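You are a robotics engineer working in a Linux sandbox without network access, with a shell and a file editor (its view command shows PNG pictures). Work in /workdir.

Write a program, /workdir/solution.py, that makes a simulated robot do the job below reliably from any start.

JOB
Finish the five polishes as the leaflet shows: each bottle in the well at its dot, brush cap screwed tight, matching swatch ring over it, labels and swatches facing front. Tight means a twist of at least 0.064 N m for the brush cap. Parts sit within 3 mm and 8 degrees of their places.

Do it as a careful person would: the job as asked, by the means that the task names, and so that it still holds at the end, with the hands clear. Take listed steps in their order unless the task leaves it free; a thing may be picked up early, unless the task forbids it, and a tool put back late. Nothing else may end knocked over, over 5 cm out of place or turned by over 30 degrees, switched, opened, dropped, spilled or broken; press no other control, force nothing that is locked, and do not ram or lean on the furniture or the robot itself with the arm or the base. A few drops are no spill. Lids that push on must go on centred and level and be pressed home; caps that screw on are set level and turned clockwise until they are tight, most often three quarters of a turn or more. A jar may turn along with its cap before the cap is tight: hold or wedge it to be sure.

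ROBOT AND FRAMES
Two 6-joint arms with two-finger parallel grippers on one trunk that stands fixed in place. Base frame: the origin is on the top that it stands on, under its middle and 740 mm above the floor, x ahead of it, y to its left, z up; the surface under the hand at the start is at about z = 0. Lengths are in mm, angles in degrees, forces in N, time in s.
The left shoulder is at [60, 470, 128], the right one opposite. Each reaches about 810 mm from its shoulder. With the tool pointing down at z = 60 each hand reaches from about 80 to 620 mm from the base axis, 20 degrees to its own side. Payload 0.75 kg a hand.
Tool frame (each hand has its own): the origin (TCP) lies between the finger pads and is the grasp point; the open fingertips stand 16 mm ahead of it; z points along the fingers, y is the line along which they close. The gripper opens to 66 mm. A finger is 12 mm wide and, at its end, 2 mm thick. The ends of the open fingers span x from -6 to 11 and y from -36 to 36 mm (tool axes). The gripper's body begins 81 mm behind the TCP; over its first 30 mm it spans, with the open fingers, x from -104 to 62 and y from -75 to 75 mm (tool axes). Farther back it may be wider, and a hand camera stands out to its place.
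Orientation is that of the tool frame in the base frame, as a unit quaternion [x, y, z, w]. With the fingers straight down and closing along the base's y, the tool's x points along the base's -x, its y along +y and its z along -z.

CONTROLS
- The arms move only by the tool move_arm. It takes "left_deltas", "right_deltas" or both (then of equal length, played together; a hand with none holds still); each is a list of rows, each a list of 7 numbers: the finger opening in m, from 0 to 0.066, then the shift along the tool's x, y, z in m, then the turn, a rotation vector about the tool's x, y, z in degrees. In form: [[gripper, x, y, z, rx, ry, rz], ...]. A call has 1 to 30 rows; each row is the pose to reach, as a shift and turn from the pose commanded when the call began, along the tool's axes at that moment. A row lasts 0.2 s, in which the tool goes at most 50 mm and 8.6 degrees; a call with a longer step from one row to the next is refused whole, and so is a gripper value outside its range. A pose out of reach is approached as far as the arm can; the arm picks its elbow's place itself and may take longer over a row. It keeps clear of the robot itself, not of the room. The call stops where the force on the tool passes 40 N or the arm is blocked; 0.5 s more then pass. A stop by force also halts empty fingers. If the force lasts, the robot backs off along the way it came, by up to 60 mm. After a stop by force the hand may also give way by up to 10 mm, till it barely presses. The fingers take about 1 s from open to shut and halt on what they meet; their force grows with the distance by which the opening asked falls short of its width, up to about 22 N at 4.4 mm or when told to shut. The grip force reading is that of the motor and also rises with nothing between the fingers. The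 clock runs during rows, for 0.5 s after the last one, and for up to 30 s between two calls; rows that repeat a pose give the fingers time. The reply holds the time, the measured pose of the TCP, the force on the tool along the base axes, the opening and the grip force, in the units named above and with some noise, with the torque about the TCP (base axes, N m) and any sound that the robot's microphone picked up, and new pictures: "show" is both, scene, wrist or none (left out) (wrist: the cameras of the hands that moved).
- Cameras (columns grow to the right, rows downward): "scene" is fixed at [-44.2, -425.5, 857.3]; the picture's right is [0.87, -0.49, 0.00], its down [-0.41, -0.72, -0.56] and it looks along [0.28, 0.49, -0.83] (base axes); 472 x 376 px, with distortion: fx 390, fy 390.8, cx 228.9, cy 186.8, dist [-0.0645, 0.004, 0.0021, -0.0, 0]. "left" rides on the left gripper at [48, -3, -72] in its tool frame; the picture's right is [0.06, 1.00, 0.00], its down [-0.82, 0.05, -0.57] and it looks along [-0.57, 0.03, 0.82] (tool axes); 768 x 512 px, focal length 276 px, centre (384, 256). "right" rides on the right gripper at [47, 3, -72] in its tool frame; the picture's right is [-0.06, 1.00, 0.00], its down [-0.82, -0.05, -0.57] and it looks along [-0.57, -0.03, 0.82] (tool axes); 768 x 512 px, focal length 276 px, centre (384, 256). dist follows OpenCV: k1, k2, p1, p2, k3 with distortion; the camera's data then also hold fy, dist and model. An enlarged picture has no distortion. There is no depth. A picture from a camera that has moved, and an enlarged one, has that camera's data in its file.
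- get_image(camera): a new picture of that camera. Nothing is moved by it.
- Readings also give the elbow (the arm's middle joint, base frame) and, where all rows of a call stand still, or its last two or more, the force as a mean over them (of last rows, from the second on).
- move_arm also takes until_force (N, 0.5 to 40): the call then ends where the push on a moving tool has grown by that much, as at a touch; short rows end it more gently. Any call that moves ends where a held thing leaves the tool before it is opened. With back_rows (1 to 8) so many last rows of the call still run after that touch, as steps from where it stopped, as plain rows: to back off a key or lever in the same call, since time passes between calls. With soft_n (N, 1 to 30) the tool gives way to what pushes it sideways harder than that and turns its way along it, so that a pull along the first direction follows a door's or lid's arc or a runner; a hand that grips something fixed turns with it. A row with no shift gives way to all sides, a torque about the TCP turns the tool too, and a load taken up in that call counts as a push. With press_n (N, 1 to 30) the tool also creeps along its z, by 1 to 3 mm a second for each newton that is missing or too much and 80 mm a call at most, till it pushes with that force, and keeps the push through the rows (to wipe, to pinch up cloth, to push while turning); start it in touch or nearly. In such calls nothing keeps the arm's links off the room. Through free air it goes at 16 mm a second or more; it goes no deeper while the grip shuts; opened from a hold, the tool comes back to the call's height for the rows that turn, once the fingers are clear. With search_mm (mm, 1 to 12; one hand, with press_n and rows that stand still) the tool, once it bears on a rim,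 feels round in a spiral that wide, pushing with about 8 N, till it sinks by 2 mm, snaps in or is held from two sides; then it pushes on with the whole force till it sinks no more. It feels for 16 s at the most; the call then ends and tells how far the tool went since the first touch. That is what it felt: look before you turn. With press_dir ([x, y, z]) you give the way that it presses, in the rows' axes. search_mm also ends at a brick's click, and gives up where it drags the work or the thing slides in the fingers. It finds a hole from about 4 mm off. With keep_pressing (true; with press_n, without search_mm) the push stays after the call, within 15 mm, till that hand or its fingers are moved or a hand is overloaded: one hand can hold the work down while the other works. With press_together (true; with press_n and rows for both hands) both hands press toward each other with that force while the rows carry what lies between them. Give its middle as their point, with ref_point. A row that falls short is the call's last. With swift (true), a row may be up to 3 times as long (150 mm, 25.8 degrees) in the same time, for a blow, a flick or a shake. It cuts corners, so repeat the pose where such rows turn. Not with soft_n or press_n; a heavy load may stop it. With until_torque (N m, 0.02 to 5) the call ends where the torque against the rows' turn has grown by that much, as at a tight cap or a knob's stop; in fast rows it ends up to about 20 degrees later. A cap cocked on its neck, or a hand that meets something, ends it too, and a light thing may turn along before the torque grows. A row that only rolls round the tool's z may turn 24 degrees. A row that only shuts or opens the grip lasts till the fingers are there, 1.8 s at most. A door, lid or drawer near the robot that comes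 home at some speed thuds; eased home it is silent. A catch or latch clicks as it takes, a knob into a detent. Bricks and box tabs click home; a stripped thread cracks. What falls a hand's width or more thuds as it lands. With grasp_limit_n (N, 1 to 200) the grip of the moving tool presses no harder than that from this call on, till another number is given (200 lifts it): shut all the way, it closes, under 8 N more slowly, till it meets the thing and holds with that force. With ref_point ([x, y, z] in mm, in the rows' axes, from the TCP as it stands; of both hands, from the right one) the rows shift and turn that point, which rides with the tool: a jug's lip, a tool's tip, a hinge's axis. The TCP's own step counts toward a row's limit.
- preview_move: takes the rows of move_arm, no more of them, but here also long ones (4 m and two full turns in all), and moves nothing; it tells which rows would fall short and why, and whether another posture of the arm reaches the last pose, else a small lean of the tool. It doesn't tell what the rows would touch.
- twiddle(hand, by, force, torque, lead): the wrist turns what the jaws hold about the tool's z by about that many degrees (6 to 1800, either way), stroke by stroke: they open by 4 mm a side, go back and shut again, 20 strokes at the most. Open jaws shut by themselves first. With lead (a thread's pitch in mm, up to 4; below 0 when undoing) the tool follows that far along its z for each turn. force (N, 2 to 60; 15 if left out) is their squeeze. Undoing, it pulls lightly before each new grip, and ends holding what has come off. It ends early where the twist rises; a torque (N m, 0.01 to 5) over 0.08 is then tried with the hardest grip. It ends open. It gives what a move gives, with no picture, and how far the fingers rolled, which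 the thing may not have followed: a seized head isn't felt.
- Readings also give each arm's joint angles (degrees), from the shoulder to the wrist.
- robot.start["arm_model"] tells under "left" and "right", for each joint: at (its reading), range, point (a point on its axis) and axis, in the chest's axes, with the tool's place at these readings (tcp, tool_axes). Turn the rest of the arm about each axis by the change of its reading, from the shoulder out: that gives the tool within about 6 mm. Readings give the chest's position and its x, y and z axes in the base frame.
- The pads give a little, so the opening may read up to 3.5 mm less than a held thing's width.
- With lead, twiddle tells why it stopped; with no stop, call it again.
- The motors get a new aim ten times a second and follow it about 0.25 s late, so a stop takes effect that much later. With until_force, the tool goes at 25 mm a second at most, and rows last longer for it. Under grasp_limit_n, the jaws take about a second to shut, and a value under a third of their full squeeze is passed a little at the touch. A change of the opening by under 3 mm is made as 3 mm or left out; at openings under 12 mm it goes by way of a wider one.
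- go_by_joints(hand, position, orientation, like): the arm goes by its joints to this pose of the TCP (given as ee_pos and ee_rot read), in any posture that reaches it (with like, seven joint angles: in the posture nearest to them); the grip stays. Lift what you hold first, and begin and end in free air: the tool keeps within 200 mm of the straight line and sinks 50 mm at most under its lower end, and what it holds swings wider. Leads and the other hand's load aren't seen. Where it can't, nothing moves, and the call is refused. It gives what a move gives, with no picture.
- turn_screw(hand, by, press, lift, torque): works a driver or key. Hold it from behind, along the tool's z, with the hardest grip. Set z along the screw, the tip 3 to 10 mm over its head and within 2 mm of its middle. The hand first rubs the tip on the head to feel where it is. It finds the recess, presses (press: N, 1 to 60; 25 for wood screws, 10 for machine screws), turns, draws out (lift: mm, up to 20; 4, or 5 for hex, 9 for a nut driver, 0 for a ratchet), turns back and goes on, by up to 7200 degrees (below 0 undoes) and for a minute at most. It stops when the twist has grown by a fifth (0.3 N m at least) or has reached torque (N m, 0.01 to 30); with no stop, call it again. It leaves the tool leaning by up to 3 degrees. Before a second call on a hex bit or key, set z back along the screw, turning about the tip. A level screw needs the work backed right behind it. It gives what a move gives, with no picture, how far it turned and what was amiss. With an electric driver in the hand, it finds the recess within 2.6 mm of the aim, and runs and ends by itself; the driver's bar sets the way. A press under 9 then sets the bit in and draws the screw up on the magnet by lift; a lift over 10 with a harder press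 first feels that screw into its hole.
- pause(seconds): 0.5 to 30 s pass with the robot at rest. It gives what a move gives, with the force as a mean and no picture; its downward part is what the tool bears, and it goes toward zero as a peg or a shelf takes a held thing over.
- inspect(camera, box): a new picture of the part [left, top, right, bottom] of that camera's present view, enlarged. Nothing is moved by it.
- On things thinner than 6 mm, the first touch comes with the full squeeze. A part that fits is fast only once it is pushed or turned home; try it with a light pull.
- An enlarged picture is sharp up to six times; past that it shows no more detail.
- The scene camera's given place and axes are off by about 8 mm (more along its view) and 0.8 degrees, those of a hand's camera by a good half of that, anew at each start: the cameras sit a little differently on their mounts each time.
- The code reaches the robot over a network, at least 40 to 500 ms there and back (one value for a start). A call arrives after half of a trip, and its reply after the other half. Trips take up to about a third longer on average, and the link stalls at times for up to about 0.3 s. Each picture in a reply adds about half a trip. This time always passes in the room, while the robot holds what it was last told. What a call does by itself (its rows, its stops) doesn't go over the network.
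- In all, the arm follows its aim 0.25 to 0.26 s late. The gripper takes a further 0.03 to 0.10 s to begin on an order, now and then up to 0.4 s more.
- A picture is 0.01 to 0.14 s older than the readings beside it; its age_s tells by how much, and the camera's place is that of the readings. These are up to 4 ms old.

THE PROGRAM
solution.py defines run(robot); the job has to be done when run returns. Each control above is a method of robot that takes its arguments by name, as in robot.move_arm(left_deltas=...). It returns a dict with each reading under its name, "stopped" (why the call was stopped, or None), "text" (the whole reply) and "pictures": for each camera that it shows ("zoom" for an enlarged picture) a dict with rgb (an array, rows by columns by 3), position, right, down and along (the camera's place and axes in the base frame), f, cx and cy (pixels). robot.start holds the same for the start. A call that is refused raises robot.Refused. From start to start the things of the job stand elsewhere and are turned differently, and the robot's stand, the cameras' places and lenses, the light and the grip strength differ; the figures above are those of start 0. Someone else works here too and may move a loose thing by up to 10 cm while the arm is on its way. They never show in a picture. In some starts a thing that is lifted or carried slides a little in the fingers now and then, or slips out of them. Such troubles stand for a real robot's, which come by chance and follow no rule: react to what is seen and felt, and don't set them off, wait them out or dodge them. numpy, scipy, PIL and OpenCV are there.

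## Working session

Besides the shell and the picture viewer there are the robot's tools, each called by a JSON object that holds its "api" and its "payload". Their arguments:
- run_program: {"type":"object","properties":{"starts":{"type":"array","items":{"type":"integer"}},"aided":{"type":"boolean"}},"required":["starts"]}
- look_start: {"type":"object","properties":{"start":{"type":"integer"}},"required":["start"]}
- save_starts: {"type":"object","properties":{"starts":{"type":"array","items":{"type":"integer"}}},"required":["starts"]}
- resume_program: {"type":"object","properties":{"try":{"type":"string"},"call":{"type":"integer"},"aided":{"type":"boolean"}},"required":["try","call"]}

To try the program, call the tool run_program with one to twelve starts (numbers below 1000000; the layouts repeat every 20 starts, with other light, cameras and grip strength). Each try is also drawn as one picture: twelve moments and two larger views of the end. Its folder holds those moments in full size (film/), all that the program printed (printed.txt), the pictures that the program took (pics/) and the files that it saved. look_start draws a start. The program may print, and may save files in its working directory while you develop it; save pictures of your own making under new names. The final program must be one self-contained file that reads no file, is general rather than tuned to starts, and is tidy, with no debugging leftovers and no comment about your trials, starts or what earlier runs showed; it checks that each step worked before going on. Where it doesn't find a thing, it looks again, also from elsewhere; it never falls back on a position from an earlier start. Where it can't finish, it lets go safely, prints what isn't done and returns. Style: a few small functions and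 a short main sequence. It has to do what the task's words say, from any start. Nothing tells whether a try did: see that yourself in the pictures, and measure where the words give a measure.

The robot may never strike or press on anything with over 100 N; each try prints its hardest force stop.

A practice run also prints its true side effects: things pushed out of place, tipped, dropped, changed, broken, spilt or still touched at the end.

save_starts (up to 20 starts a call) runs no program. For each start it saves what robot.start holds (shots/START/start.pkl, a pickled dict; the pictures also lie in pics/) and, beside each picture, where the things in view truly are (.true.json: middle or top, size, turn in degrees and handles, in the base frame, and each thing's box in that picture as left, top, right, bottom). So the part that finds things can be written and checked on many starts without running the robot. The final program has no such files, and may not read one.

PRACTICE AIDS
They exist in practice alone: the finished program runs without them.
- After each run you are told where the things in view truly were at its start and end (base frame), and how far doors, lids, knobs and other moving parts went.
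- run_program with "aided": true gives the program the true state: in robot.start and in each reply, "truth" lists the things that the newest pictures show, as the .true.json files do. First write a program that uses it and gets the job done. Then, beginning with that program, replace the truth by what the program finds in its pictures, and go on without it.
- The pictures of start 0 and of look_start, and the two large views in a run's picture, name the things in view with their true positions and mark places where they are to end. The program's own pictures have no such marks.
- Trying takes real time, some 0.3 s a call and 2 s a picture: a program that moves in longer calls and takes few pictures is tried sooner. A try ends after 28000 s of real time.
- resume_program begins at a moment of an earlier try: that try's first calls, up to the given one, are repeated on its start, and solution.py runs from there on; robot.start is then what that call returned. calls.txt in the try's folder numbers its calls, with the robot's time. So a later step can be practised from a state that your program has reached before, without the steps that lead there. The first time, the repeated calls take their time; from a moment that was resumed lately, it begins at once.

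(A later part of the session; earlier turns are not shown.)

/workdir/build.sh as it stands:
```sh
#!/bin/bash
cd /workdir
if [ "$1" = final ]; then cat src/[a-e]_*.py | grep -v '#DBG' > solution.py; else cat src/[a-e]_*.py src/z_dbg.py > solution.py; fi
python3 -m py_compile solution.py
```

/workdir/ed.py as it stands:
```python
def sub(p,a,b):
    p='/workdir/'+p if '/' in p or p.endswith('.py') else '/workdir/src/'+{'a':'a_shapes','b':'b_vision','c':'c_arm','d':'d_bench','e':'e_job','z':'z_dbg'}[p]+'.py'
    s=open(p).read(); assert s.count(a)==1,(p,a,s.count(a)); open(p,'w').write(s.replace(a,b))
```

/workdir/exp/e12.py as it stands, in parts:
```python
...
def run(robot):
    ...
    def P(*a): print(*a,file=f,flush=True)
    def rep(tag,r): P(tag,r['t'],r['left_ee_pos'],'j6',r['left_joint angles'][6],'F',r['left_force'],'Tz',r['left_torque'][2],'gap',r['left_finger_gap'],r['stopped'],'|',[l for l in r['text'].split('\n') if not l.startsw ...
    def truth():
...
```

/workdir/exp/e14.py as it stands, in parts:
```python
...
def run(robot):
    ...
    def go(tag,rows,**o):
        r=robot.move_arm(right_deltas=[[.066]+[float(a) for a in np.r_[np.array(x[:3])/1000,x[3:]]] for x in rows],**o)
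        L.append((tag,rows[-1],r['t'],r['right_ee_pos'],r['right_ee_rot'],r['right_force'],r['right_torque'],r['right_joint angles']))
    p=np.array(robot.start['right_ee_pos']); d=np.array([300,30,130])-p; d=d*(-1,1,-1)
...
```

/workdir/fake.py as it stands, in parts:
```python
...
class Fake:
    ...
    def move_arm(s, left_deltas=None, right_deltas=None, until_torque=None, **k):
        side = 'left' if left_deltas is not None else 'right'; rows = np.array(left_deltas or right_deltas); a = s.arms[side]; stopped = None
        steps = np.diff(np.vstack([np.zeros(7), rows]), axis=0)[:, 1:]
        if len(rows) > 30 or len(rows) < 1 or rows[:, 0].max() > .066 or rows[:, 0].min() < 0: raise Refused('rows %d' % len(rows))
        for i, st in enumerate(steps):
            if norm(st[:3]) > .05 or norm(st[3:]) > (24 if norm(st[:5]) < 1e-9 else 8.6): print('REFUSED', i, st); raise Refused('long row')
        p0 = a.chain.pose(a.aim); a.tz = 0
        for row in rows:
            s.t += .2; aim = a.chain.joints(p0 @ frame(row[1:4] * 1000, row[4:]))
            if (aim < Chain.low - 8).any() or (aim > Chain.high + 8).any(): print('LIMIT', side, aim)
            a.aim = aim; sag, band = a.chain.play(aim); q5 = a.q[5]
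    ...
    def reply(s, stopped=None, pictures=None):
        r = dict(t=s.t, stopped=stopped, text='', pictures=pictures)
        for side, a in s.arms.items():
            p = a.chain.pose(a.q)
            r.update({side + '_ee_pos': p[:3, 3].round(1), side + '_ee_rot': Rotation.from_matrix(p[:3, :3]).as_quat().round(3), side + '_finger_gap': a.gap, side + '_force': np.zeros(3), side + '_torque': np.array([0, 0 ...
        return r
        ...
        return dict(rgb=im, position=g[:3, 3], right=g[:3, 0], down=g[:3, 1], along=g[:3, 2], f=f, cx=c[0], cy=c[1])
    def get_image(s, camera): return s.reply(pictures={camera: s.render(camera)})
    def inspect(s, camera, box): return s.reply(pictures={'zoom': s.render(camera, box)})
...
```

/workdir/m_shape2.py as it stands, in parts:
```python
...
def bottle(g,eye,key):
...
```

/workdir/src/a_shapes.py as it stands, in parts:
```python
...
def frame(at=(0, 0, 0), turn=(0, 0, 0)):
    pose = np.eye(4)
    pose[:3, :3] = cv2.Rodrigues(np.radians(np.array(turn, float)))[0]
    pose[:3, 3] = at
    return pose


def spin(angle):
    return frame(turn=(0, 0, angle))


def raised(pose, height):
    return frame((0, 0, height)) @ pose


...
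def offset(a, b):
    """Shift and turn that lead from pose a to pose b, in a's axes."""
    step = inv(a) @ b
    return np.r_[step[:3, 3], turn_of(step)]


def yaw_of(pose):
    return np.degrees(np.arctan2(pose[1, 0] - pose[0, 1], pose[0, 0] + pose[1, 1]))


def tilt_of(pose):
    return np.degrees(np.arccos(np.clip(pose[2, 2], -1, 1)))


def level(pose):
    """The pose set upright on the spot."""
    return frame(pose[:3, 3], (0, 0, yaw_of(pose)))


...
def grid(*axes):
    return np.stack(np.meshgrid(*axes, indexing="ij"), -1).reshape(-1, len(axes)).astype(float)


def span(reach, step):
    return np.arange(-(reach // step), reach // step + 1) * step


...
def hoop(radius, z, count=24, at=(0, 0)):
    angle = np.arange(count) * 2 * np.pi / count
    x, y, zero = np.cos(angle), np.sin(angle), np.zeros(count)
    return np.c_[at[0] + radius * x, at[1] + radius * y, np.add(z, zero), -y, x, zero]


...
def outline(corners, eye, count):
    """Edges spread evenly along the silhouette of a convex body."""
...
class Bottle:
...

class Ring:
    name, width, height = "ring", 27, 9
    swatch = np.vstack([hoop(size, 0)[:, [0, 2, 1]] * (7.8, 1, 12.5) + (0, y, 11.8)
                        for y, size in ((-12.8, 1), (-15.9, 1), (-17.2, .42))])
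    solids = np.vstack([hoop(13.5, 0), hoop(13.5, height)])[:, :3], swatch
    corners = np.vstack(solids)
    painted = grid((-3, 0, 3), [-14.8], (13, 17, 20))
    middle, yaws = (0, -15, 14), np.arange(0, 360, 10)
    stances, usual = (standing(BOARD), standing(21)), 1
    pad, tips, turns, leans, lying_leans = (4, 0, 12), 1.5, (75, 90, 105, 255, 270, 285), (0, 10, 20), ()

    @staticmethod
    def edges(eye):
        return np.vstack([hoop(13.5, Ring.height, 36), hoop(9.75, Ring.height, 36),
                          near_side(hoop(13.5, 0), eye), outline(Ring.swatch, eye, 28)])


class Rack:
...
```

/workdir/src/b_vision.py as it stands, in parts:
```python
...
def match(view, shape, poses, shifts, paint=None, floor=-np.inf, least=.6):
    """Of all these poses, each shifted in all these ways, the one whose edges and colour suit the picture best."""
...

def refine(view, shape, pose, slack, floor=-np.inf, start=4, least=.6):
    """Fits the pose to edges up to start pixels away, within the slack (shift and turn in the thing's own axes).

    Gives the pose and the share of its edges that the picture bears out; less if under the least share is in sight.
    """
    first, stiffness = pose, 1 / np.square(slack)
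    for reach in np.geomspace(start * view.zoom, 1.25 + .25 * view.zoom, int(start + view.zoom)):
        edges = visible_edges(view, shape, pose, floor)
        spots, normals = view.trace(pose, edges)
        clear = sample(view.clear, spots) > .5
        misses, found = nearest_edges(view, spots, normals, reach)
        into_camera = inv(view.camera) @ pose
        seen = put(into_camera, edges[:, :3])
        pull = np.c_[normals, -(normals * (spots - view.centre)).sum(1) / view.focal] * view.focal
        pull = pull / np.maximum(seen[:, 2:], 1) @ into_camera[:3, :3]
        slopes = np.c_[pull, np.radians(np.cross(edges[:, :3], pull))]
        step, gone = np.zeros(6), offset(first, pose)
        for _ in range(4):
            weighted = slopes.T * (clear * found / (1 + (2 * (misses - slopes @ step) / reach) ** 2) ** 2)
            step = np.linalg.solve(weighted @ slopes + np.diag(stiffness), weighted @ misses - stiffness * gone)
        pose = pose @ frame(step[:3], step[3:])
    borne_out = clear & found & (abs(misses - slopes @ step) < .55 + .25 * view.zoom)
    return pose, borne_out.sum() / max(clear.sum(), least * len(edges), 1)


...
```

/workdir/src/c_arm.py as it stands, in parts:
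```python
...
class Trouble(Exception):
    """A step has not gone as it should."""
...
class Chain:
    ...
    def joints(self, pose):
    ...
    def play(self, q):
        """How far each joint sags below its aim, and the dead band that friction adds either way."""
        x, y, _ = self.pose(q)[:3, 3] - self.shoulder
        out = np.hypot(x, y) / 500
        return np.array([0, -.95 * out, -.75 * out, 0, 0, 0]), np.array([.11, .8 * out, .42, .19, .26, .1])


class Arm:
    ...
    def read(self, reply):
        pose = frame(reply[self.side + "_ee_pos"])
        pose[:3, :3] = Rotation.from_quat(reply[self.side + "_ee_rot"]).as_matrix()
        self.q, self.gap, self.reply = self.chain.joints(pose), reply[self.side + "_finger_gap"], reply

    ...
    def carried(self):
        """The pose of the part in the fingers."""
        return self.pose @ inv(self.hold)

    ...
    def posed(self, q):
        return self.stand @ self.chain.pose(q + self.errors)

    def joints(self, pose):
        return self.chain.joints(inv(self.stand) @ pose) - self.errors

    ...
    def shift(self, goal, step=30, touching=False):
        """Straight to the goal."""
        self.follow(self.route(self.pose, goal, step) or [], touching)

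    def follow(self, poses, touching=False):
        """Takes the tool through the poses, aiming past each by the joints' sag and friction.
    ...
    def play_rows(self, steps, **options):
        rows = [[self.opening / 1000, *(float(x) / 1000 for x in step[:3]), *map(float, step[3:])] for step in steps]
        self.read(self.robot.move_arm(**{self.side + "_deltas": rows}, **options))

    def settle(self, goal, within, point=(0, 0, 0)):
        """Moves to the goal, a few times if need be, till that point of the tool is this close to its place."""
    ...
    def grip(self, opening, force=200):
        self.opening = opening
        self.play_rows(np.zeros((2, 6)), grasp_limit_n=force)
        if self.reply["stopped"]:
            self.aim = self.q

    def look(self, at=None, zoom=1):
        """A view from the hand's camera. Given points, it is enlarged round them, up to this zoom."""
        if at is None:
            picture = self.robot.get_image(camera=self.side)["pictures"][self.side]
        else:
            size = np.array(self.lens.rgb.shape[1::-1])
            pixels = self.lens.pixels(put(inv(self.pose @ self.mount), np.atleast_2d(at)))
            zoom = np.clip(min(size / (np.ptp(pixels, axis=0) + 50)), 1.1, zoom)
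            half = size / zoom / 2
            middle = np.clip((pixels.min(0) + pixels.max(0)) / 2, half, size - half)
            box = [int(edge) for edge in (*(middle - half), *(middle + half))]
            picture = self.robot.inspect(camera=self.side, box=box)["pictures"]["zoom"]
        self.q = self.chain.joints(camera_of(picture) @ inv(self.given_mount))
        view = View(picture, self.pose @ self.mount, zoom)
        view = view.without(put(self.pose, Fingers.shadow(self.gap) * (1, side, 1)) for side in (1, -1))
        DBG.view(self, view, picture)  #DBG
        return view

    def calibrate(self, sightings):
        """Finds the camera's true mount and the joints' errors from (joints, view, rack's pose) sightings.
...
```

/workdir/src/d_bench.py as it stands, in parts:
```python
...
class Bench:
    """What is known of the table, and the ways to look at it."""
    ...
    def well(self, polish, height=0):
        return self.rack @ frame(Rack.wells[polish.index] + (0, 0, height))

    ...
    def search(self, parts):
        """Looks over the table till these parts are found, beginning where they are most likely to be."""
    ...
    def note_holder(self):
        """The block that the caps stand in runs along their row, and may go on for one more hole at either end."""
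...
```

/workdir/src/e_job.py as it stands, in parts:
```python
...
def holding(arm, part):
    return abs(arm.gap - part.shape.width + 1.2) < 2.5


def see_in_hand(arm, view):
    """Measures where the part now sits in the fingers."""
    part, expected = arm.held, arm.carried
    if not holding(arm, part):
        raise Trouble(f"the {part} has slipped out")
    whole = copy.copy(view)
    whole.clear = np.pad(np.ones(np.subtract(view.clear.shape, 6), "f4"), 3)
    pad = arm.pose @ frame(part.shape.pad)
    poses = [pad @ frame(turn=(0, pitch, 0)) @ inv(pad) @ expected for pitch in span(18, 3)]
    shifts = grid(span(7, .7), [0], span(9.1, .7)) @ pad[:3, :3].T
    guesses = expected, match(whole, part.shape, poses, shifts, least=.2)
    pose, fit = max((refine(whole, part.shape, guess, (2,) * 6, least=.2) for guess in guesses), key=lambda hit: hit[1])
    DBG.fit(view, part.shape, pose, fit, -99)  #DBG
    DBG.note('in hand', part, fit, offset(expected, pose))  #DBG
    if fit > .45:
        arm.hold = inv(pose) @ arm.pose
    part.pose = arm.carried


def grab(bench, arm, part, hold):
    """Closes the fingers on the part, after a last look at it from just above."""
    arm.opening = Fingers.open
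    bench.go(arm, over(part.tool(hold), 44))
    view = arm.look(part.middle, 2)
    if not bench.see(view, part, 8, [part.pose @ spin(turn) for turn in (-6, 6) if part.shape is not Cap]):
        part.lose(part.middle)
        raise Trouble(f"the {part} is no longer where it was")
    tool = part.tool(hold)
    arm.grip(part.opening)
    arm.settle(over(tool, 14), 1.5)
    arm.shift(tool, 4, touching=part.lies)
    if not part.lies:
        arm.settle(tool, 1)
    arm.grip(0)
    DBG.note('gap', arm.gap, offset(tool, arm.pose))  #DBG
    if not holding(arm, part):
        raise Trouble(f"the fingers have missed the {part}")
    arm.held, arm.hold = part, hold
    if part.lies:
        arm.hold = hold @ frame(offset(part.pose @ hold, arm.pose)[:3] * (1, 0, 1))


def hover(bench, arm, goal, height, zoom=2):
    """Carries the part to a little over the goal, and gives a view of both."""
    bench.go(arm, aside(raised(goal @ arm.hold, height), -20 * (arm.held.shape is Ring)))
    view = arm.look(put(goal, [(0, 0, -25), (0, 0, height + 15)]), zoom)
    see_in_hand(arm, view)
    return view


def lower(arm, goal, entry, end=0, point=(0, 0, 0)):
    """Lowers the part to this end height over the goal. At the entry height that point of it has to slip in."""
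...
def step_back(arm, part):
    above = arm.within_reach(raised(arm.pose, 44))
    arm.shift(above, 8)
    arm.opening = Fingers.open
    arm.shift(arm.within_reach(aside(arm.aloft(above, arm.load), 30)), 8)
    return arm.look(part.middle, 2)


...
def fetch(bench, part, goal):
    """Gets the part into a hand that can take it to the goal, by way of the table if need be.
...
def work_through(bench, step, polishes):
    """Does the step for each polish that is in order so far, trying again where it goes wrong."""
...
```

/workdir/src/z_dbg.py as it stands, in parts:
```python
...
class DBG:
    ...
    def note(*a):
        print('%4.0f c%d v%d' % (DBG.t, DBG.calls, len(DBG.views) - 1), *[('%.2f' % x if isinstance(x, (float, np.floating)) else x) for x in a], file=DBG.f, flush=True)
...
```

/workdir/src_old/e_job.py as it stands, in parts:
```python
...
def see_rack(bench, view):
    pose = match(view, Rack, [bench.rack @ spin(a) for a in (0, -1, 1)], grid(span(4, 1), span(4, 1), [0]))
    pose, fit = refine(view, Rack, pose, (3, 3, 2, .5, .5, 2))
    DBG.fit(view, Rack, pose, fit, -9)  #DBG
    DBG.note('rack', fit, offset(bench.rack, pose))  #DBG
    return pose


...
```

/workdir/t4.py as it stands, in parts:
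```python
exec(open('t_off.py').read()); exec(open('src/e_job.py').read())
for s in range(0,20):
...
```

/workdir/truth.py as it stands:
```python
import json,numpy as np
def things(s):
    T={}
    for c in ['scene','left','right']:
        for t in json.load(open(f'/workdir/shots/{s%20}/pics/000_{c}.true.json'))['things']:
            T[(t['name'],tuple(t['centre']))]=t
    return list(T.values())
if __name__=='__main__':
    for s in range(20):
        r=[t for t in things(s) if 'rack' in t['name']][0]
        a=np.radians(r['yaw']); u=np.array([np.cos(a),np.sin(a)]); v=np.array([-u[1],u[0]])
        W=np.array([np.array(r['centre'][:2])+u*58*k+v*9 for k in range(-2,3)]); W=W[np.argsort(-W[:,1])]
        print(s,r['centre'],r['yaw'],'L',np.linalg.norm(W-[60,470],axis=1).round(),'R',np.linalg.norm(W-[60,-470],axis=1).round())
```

```bash
cd /workdir && python3 - <<'EOF'
from ed import sub
sub('a','''class Ring:
''','''class HeldCap(Cap):
    """The brush tells how it sits in the fingers."""
    tuft = np.vstack([hoop(*ring, 16)[:, :3] for ring in ((2.05, -16), (2.5, -23.5), (.9, -28.3))])

    @staticmethod
    def edges(eye):
        tuft = outline(HeldCap.tuft, eye, 30)
        return np.vstack([outline(Cap.body, eye, 130), hoop(7.2, Cap.height, 32),
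                          tuft[tuft[:, 2] < -9 * (eye[2] + 15) / norm(eye[:2]) - 1]])


class Ring:
''')
sub('b','''def refine(view, shape, pose, slack, floor=-np.inf, start=4, least=.6):
    """Fits the pose to edges up to start pixels away, within the slack (shift and turn in the thing's own axes).
''','''def refine(view, shape, pose, slack, floor=-np.inf, start=4, least=.6, axes=None):
    """Fits the pose to edges up to start pixels away, within the slack (shift and turn in its own or the given axes).
''')
sub('b',"    first, stiffness = pose, 1 / np.square(slack)\n","""    first, turned = pose, np.kron(np.eye(2), np.eye(3) if axes is None else axes[:3, :3].T @ pose[:3, :3])
    stiffness = turned.T / np.square(slack) @ turned
""")
sub('b',"np.linalg.solve(weighted @ slopes + np.diag(stiffness), weighted @ misses - stiffness * gone)","np.linalg.solve(weighted @ slopes + stiffness, weighted @ misses - stiffness @ gone)")
s=open('src/e_job.py').read(); a=s.index('def see_in_hand'); b=s.index('def grab')
s=s[:a]+'''def see_in_hand(arm, view, floor=-np.inf):
    """Measures where the part now sits between the pads. What is under the floor is hidden."""
    part, expected, pad = arm.held, arm.carried, arm.pose @ frame(arm.held.shape.pad)
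    if not holding(arm, part):
        raise Trouble(f"the {part} has slipped out")
    shape = HeldCap if part.shape is Cap else part.shape
    if shape is not HeldCap:
        view = copy.copy(view)
        view.clear = np.pad(np.ones(np.subtract(view.clear.shape, 6), "f4"), 3)

    def fitted(guess):
        return refine(view, shape, guess, (2, .5, 2, .7, 2, 1.5), floor, 3, .2, pad)

    poses = [pad @ frame(turn=(0, pitch, 0)) @ inv(pad) @ expected for pitch in span(20, 2)]
    shifts = grid(span(8.4, .6), [0], span(9, .6)) @ pad[:3, :3].T
    still, slid = fitted(expected), fitted(match(view, shape, poses, shifts, floor=floor, least=.2))
    pose, fit = slid if slid[1] > still[1] + .05 else still
    DBG.fit(view, shape, pose, fit, floor)  #DBG
    DBG.note('in hand', part, still[1], slid[1], offset(expected, pose))  #DBG
    if fit > .5:
        arm.hold = inv(pose) @ arm.pose
    part.pose = arm.carried


'''+s[b:]
s=s.replace("    view = arm.look(put(goal, [(0, 0, -25), (0, 0, height + 15)]), zoom)","    view = arm.look(np.vstack([put(arm.pose, arm.load), put(goal, (0, 0, -25))]), zoom)")
s=s.replace("np.ptp(pixels, axis=0) + 50","np.ptp(pixels, axis=0) + 30")
open('src/e_job.py','w').write(s)
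sub('c',"np.ptp(pixels, axis=0) + 50","np.ptp(pixels, axis=0) + 30")
EOF
cat > exp/x20.py <<'EOF'

def resync(arm):
    pose = arm.chain.pose(arm.aim)
    j = list(arm.reply[arm.side + '_joint angles'])
    arm.read(arm.robot.go_by_joints(hand=arm.side, position=[float(x) for x in pose[:3, 3]], orientation=[float(x) for x in Rotation.from_matrix(pose[:3, :3]).as_quat()], like=j))

def extra(r): return [l[:260] for l in r['text'].split('\n') if not l.startswith(('left_', 'right_', 't:', 'chest'))]

def press(arm, **o):
    t0 = DBG.t
    arm.play_rows(np.zeros((3, 6)), press_dir=[float(x) for x in arm.pose[:3, :3].T @ (0, 0, -1)], **o)
    DBG.note('   text', '%.0fs' % (DBG.t - t0), arm.reply[arm.side + '_force'], extra(arm.reply))

def unpress(arm, by):
    up = arm.pose[:3, :3].T @ (0, 0, 1); q0 = arm.q
    arm.play_rows([np.r_[up * by * k / 8, 0, 0, 0] for k in range(1, 9)])
    sag, band = arm.chain.play(arm.q); rising = (arm.q > q0).astype(int)
    arm.aim = arm.q + sag + band * (2 * rising - 1) + arm.trim[rising, range(6)]

def _run(robot):
    bench = Bench(robot); DBG.bench = bench
    seed = int(abs(np.sum(robot.start['left_ee_pos'])) * 10); rng = np.random.default_rng(seed)
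    bench.calibrate(bench.right); bench.calibrate(bench.left)
    from_left = sorted(bench.polishes, key=lambda polish: -bench.well(polish)[1, 3])
    polish = from_left[[0, 3, 1, 2][seed % 4]]; bottle = polish.bottle
    DBG.note('WELL', seed % 4)
    bench.search(bench.bottles)
    depth = Rack.half[2] - Rack.floor
    arm, goal = fetch(bench, bottle, level(bench.well(polish)))
    for k in range(6):
        bench.see_rack(hover(bench, arm, goal, depth + 14, 1.3))
        goal = level(bench.well(polish)); a = rng.uniform(0, 6.28); off = np.array([np.cos(a), np.sin(a), 0]) * (2 if k < 5 else 0)
        tool = frame(off) @ goal @ arm.hold; point = put(inv(arm.hold), (0, 0, 0))
        arm.shift(raised(tool, depth + 4), 6); arm.settle(raised(tool, depth + 4), 1, point)
        before = offset(goal, arm.carried)
        press(arm, press_n=(2, 5)[k % 2], search_mm=4)
        DBG.note('WELLTRY', (2, 5)[k % 2], 'before', before, 'after', offset(goal, arm.carried))
        if k == 0: DBG.note('   preview', extra(robot.preview_move(**{arm.side + '_deltas': [[0, 0, 0, 0, 0, 0, 0], [0, 0, 0, -2, 0, 0, 0]]})))
        if k < 5:
            unpress(arm, 45); q = arm.q; resync(arm); DBG.note('   resync', arm.q - q, extra(arm.reply))
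    bottle.pose = arm.carried; arm.grip(40); arm.held = None; unpress(arm, 70); resync(arm)
    view = step_back(arm, bottle); bench.see(view, bottle); bench.see_rack(view)
    DBG.note('BOTTLE', offset(bench.well(polish), bottle.pose))
    if abs(offset(bench.well(polish), bottle.pose)[2]) > 3: work_through(bench, stand_bottle, [polish])
    bench.search(bench.caps); bench.note_holder()
    cap = min(bench.caps, key=lambda cap: (2, 0) if cap.pose is None else (cap.lies, -cap.pose[1, 3]))
    arm, neck = fetch(bench, cap, level(bottle.pose @ frame((0, 0, Bottle.neck))))
    bench.see(hover(bench, arm, neck, Cap.brush + 9, 3), bottle)
    neck[:3, 3] = put(bottle.pose, (0, 0, Bottle.neck))
    lower(arm, neck, Cap.brush, 9, (0, 0, -Cap.brush))
    yaw = yaw_of(neck); felts = []

    def measure():
        top = put(bottle.pose, (0, 0, Bottle.neck))
        view = arm.look(np.vstack([put(arm.carried, Cap.body), top - (0, 0, 25)]), 3)
        see_in_hand(arm, view, top[2] + 8)
        bench.see(view, bottle, 4)
        top = put(bottle.pose, (0, 0, Bottle.neck)); ray = (top - view.camera[:3, 3]) / norm(top - view.camera[:3, 3]); raw = top[2]
        if felts and abs(np.median(felts) - top[2]) < 2.5: top = top + ray * (np.median(felts) - top[2]) * ray[2] / (ray[2] ** 2 + .1)
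        return frame(top, (0, 0, np.degrees(np.arctan2(ray[1], ray[0])))), raw

    def rel(top): return put(inv(top), arm.carried[:3, 3])
    def at(top, x, y, z, tilt=(0, 0, 0)): return top @ frame((x, y, z), tilt) @ spin(yaw - yaw_of(top)) @ arm.hold

    ways = ['search2', 'hook', 'search5', 'hookoff', 'peck', 'drop', 'hookx']
    for k in range(36):
        way = 'peck' if k < 1 else ways[(k + seed) % len(ways)]
        top, raw = measure(); rim = put(inv(arm.hold), (0, 0, 0))
        if norm(rel(top)[:2]) > 6 or tilt_of(bottle.pose) > 8: DBG.note('LOST', rel(top), tilt_of(bottle.pose)); break
        if way.startswith('search'):
            arm.shift(at(top, 0, 0, 4), 2.5); before = rel(top)
            press(arm, press_n=int(way[-1]), search_mm=4)
        if way == 'peck':
            arm.shift(at(top, 0, 0, 4), 2.5); before = rel(top); arm.dip(rim, top[:3, 3], 6)
            if rel(top)[2] > -2.5: felts.append(arm.carried[2, 3] + .3)
        if way.startswith('hook'):
            d = np.array([0, (-1) ** (k // 7)]) if way != 'hookx' else np.array([(-1) ** (k // 7), 0]); tilt = np.r_[-d[1], d[0], 0] * 11
            arm.shift(at(top, *d * 1.8, 4, tilt), 2); arm.settle(at(top, *d * 1.8, 4, tilt), 1, rim)
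            arm.shift(at(top, *d * 1.8, -2.5, tilt), 2, touching=True); before = rel(top); z = -2.5
            if way == 'hookoff':
                z = before[2] + .25; arm.shift(raised(arm.pose, .3), 2, touching=True); DBG.note('   eased', rel(top), arm.reply[arm.side + '_force'])
            arm.shift(at(top, *d * -2.5, z, tilt), .7, touching=True); DBG.note('   drawn', rel(top), arm.reply[arm.side + '_force'])
            arm.shift(at(top, *d * -1.5, -5, tilt), 1, touching=True); DBG.note('   sunk', rel(top), arm.reply[arm.side + '_force'])
            mid = at(top, *d * -.8, -6, tilt / 2); arm.follow([mid, at(top, 0, 0, -7, tilt / 4), at(top, 0, 0, -7)], touching=True)
        if way == 'drop':
            arm.shift(at(top, 0, 0, 3), 2.5)
            for n in range(8):
                top, raw = measure(); rim = put(inv(arm.hold), (0, 0, 0)); before = rel(top)
                if norm(before[:2]) < .4 and .3 < before[2] < 4.5: break
                if not .5 < before[2] < 4.5: arm.shift(at(top, 0, 0, 2.5), 2.5)
                else:
                    r = least_squares(lambda s: (put(arm.posed(arm.q + (0, 0, 0, *s, 0)), rim) - top[:3, 3])[:2], np.zeros(2)).x
                    arm.follow([arm.posed(arm.q + (0, 0, 0, *r, 0))])
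            held = arm.carried; arm.grip(26); DBG.note('   aligned', n, 'moved', offset(held, arm.carried)[:3])
            view = arm.look(np.vstack([put(arm.carried, Cap.body), top[:3, 3] - (0, 0, 25)]), 3)
            ps = [frame(top[:3, 3] - (0, 0, z), (0, 0, yaw)) for z in (0, 2.5, 5)]
            pose, fit = max((refine(view, HeldCap, match(view, HeldCap, [p], grid(span(1.5, .5), span(1.5, .5), [0]), floor=top[2, 3] - 6, least=.2), (1, 1, 1, 4, 4, 1), top[2, 3] - 6, 3, .2) for p in ps), key=lambda h: h[1])
            DBG.fit(view, HeldCap, pose, fit, top[2, 3] - 6); DBG.note('   dropped', fit, put(inv(top), pose[:3, 3]), tilt_of(pose))
            arm.shift(at(top, 0, 0, put(inv(top), pose[:3, 3])[2]), 2); arm.grip(0)
            arm.hold = inv(frame(arm.carried[:3, 3] * (1, 1, 0) + pose[:3, 3] * (0, 0, 1), (0, 0, yaw))) @ arm.pose
        felt = rel(top); top2, raw2 = measure()
        DBG.note('TRY', way, 'IN' if rel(top)[2] < -2.7 else 'no', 'before', before, 'felt', felt, 'seen', rel(top2), 'neck moved', put(inv(top), top2[:3, 3]), 'tilts', tilt_of(arm.carried), tilt_of(bottle.pose), 'depth', raw - top[2, 3])
        if way.startswith('search'):
            unpress(arm, 22 - min(felt[2], 0)); resync(arm)
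        else:
            arm.shift(raised(arm.pose, 8 - felt[2]), 2)
        if not 5 < rel(top)[2] < 14: arm.shift(at(top, 0, 0, 9), 3)
EOF
./build.sh && cat exp/x20.py >> solution.py && python3 - <<'EOF'
from ed import sub
sub('fake.py',"    def get_image(s, camera)","""    def go_by_joints(s, hand, position, orientation, like):
        a = s.arms[hand]; p = frame(position); p[:3, :3] = Rotation.from_quat(orientation).as_matrix(); a.aim = a.chain.joints(p); return s.reply()
    def preview_move(s, **k): return s.reply()
    def get_image(s, camera)""")
sub('fake.py',"        steps = np.diff(","        if 'press_n' in k: rows = np.array([np.r_[rows[0, 0], np.array(k['press_dir']) * .002 * i, 0, 0, 0] for i in range(1, 9)])\n        steps = np.diff(")
sub('fake.py',"side + '_force': np.zeros(3),","side + '_force': np.zeros(3), side + '_joint angles': [0] * 7,")
EOF
timeout 500 python3 fake.py 5 | head -12; grep -e TRY -e Error -e LOST -e File fake/5/log.txt | cut -c1-170 | head -16
```

```text
things 15
Traceback (most recent call last):
  File "<string>", line 1480, in run
  File "<string>", line 1583, in _run
  File "<string>", line 1538, in measure
  File "<string>", line 1068, in see_in_hand
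Trouble: the gold cap has slipped out

5 sim 237 wall 28 calls 156
BAD pink bottle [-284.55   13.56   -3.3     0.      0.      2.  ]
BAD yellow bottle [-148.71    3.94   -3.3     0.      0.     -1.  ]
BAD teal bottle [-246.     81.37   -3.3     0.      0.     -9.  ]
  96 c50 v19 WELLTRY 2 before [ 1.36 -1.21 15.76  0.06  0.03 -0.01] after [ 1.8  -1.69  0.17  0.06  0.04  0.03]
 105 c57 v20 WELLTRY 5 before [-1.13  1.95 15.83  0.01 -0.02  0.07] after [-0.52  1.51  0.04 -0.07 -0.1   0.11]
 113 c63 v21 WELLTRY 2 before [ 1.52  0.02 15.28  0.08  0.05  0.06] after [ 2.23 -0.77  0.1   0.09  0.05 -0.07]
 122 c69 v22 WELLTRY 5 before [-2.11 -0.76 14.13 -0.15  0.13  0.09] after [-0.11 -0.55  5.75  0.07 -0.6  -0.04]
 131 c75 v23 WELLTRY 2 before [-0.33  1.88 16.28  0.   -0.03  0.08] after [-0.38  3.15  0.07  0.01 -0.03  0.12]
 139 c81 v24 WELLTRY 5 before [ 0.41 -0.5  15.77  0.01 -0.03 -0.1 ] after [ 0.39 -0.28  0.08 -0.07  0.06 -0.06]
 183 c111 v32 TRY peck IN before [-0.65 -0.55  4.  ] felt [ 0.8  -0.23 -5.1 ] seen [ 0.88 -0.14 -5.07] neck moved [-0.05 -0.03 -0.02] tilts 0.91 0.27 depth 0.00
 190 c116 v34 TRY search5 IN before [0.2  0.27 4.38] felt [-0.89  1.38 -6.08] seen [-0.16  0.09 -4.49] neck moved [-0.04 -0.01 -0.03] tilts 0.22 0.27 depth 0.00
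 202 c125 v36 TRY hookoff IN before [ 0.74 -0.15 -5.02] felt [ 0.4   0.12 -6.95] seen [ 0.78 -0.17 -5.09] neck moved [-0.02  0.01  0.  ] tilts 0.81 0.28 depth 0.00
 211 c132 v38 TRY peck IN before [ 0.04 -0.11  4.24] felt [ 0.57 -0.88 -5.84] seen [ 0.71 -0.18 -5.01] neck moved [ 0.07 -0.04 -0.11] tilts 0.83 0.16 depth 0.00
  File "<string>", line 1480, in run
  File "<string>", line 1583, in _run
  File "<string>", line 1538, in measure
  File "<string>", line 1068, in see_in_hand
```

```bash
cd /workdir && ls && wc -l src/*.py exp/x20.py solution.py && cat exp/x20.py
```

```text
__pycache__
a5.py
build.sh
ed.py
exp
fake
fake.py
lags.pkl
log.txt
m_arm.py
m_f0.py
m_f1.py
m_f2.py
m_rack.py
m_shape.py
m_shape2.py
m_shape3.py
mont.py
ofit.py
pics
plot.py
rackviews.pkl
runs
rv.py
shots
solution.py
src
src_old
start0
t1.py
t2.py
t3.py
t4.py
t5.py
t6.py
t7.py
t8.py
t9.py
t_off.py
tab.py
truth.py
view
   240 src/a_shapes.py
   239 src/b_vision.py
   267 src/c_arm.py
   297 src/d_bench.py
   396 src/e_job.py
    43 src/z_dbg.py
   107 exp/x20.py
  1589 solution.py
  3178 total

def resync(arm):
    pose = arm.chain.pose(arm.aim)
    j = list(arm.reply[arm.side + '_joint angles'])
    arm.read(arm.robot.go_by_joints(hand=arm.side, position=[float(x) for x in pose[:3, 3]], orientation=[float(x) for x in Rotation.from_matrix(pose[:3, :3]).as_quat()], like=j))

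def extra(r): return [l[:260] for l in r['text'].split('\n') if not l.startswith(('left_', 'right_', 't:', 'chest'))]

def press(arm, **o):
    t0 = DBG.t
    arm.play_rows(np.zeros((3, 6)), press_dir=[float(x) for x in arm.pose[:3, :3].T @ (0, 0, -1)], **o)
    DBG.note('   text', '%.0fs' % (DBG.t - t0), arm.reply[arm.side + '_force'], extra(arm.reply))

def unpress(arm, by):
    up = arm.pose[:3, :3].T @ (0, 0, 1); q0 = arm.q
    arm.play_rows([np.r_[up * by * k / 8, 0, 0, 0] for k in range(1, 9)])
    sag, band = arm.chain.play(arm.q); rising = (arm.q > q0).astype(int)
    arm.aim = arm.q + sag + band * (2 * rising - 1) + arm.trim[rising, range(6)]

def _run(robot):
    bench = Bench(robot); DBG.bench = bench
    seed = int(abs(np.sum(robot.start['left_ee_pos'])) * 10); rng = np.random.default_rng(seed)
    bench.calibrate(bench.right); bench.calibrate(bench.left)
    from_left = sorted(bench.polishes, key=lambda polish: -bench.well(polish)[1, 3])
    polish = from_left[[0, 3, 1, 2][seed % 4]]; bottle = polish.bottle
    DBG.note('WELL', seed % 4)
    bench.search(bench.bottles)
    depth = Rack.half[2] - Rack.floor
    arm, goal = fetch(bench, bottle, level(bench.well(polish)))
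    for k in range(6):
        bench.see_rack(hover(bench, arm, goal, depth + 14, 1.3))
        goal = level(bench.well(polish)); a = rng.uniform(0, 6.28); off = np.array([np.cos(a), np.sin(a), 0]) * (2 if k < 5 else 0)
        tool = frame(off) @ goal @ arm.hold; point = put(inv(arm.hold), (0, 0, 0))
        arm.shift(raised(tool, depth + 4), 6); arm.settle(raised(tool, depth + 4), 1, point)
        before = offset(goal, arm.carried)
        press(arm, press_n=(2, 5)[k % 2], search_mm=4)
        DBG.note('WELLTRY', (2, 5)[k % 2], 'before', before, 'after', offset(goal, arm.carried))
        if k == 0: DBG.note('   preview', extra(robot.preview_move(**{arm.side + '_deltas': [[0, 0, 0, 0, 0, 0, 0], [0, 0, 0, -2, 0, 0, 0]]})))
        if k < 5:
            unpress(arm, 45); q = arm.q; resync(arm); DBG.note('   resync', arm.q - q, extra(arm.reply))
    bottle.pose = arm.carried; arm.grip(40); arm.held = None; unpress(arm, 70); resync(arm)
    view = step_back(arm, bottle); bench.see(view, bottle); bench.see_rack(view)
    DBG.note('BOTTLE', offset(bench.well(polish), bottle.pose))
    if abs(offset(bench.well(polish), bottle.pose)[2]) > 3: work_through(bench, stand_bottle, [polish])
    bench.search(bench.caps); bench.note_holder()
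    cap = min(bench.caps, key=lambda cap: (2, 0) if cap.pose is None else (cap.lies, -cap.pose[1, 3]))
    arm, neck = fetch(bench, cap, level(bottle.pose @ frame((0, 0, Bottle.neck))))
    bench.see(hover(bench, arm, neck, Cap.brush + 9, 3), bottle)
    neck[:3, 3] = put(bottle.pose, (0, 0, Bottle.neck))
    lower(arm, neck, Cap.brush, 9, (0, 0, -Cap.brush))
    yaw = yaw_of(neck); felts = []

    def measure():
        top = put(bottle.pose, (0, 0, Bottle.neck))
        view = arm.look(np.vstack([put(arm.carried, Cap.body), top - (0, 0, 25)]), 3)
        see_in_hand(arm, view, top[2] + 8)
        bench.see(view, bottle, 4)
        top = put(bottle.pose, (0, 0, Bottle.neck)); ray = (top - view.camera[:3, 3]) / norm(top - view.camera[:3, 3]); raw = top[2]
        if felts and abs(np.median(felts) - top[2]) < 2.5: top = top + ray * (np.median(felts) - top[2]) * ray[2] / (ray[2] ** 2 + .1)
        return frame(top, (0, 0, np.degrees(np.arctan2(ray[1], ray[0])))), raw

    def rel(top): return put(inv(top), arm.carried[:3, 3])
    def at(top, x, y, z, tilt=(0, 0, 0)): return top @ frame((x, y, z), tilt) @ spin(yaw - yaw_of(top)) @ arm.hold

    ways = ['search2', 'hook', 'search5', 'hookoff', 'peck', 'drop', 'hookx']
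    for k in range(36):
        way = 'peck' if k < 1 else ways[(k + seed) % len(ways)]
        top, raw = measure(); rim = put(inv(arm.hold), (0, 0, 0))
        if norm(rel(top)[:2]) > 6 or tilt_of(bottle.pose) > 8: DBG.note('LOST', rel(top), tilt_of(bottle.pose)); break
        if way.startswith('search'):
            arm.shift(at(top, 0, 0, 4), 2.5); before = rel(top)
            press(arm, press_n=int(way[-1]), search_mm=4)
        if way == 'peck':
            arm.shift(at(top, 0, 0, 4), 2.5); before = rel(top); arm.dip(rim, top[:3, 3], 6)
            if rel(top)[2] > -2.5: felts.append(arm.carried[2, 3] + .3)
        if way.startswith('hook'):
            d = np.array([0, (-1) ** (k // 7)]) if way != 'hookx' else np.array([(-1) ** (k // 7), 0]); tilt = np.r_[-d[1], d[0], 0] * 11
            arm.shift(at(top, *d * 1.8, 4, tilt), 2); arm.settle(at(top, *d * 1.8, 4, tilt), 1, rim)
            arm.shift(at(top, *d * 1.8, -2.5, tilt), 2, touching=True); before = rel(top); z = -2.5
            if way == 'hookoff':
                z = before[2] + .25; arm.shift(raised(arm.pose, .3), 2, touching=True); DBG.note('   eased', rel(top), arm.reply[arm.side + '_force'])
            arm.shift(at(top, *d * -2.5, z, tilt), .7, touching=True); DBG.note('   drawn', rel(top), arm.reply[arm.side + '_force'])
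            arm.shift(at(top, *d * -1.5, -5, tilt), 1, touching=True); DBG.note('   sunk', rel(top), arm.reply[arm.side + '_force'])
            mid = at(top, *d * -.8, -6, tilt / 2); arm.follow([mid, at(top, 0, 0, -7, tilt / 4), at(top, 0, 0, -7)], touching=True)
        if way == 'drop':
            arm.shift(at(top, 0, 0, 3), 2.5)
            for n in range(8):
                top, raw = measure(); rim = put(inv(arm.hold), (0, 0, 0)); before = rel(top)
                if norm(before[:2]) < .4 and .3 < before[2] < 4.5: break
                if not .5 < before[2] < 4.5: arm.shift(at(top, 0, 0, 2.5), 2.5)
                else:
                    r = least_squares(lambda s: (put(arm.posed(arm.q + (0, 0, 0, *s, 0)), rim) - top[:3, 3])[:2], np.zeros(2)).x
                    arm.follow([arm.posed(arm.q + (0, 0, 0, *r, 0))])
            held = arm.carried; arm.grip(26); DBG.note('   aligned', n, 'moved', offset(held, arm.carried)[:3])
            view = arm.look(np.vstack([put(arm.carried, Cap.body), top[:3, 3] - (0, 0, 25)]), 3)
            ps = [frame(top[:3, 3] - (0, 0, z), (0, 0, yaw)) for z in (0, 2.5, 5)]
            pose, fit = max((refine(view, HeldCap, match(view, HeldCap, [p], grid(span(1.5, .5), span(1.5, .5), [0]), floor=top[2, 3] - 6, least=.2), (1, 1, 1, 4, 4, 1), top[2, 3] - 6, 3, .2) for p in ps), key=lambda h: h[1])
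            DBG.fit(view, HeldCap, pose, fit, top[2, 3] - 6); DBG.note('   dropped', fit, put(inv(top), pose[:3, 3]), tilt_of(pose))
            arm.shift(at(top, 0, 0, put(inv(top), pose[:3, 3])[2]), 2); arm.grip(0)
            arm.hold = inv(frame(arm.carried[:3, 3] * (1, 1, 0) + pose[:3, 3] * (0, 0, 1), (0, 0, yaw))) @ arm.pose
        felt = rel(top); top2, raw2 = measure()
        DBG.note('TRY', way, 'IN' if rel(top)[2] < -2.7 else 'no', 'before', before, 'felt', felt, 'seen', rel(top2), 'neck moved', put(inv(top), top2[:3, 3]), 'tilts', tilt_of(arm.carried), tilt_of(bottle.pose), 'depth', raw - top[2, 3])
        if way.startswith('search'):
            unpress(arm, 22 - min(felt[2], 0)); resync(arm)
        else:
            arm.shift(raised(arm.pose, 8 - felt[2]), 2)
        if not 5 < rel(top)[2] < 14: arm.shift(at(top, 0, 0, 9), 3)
```

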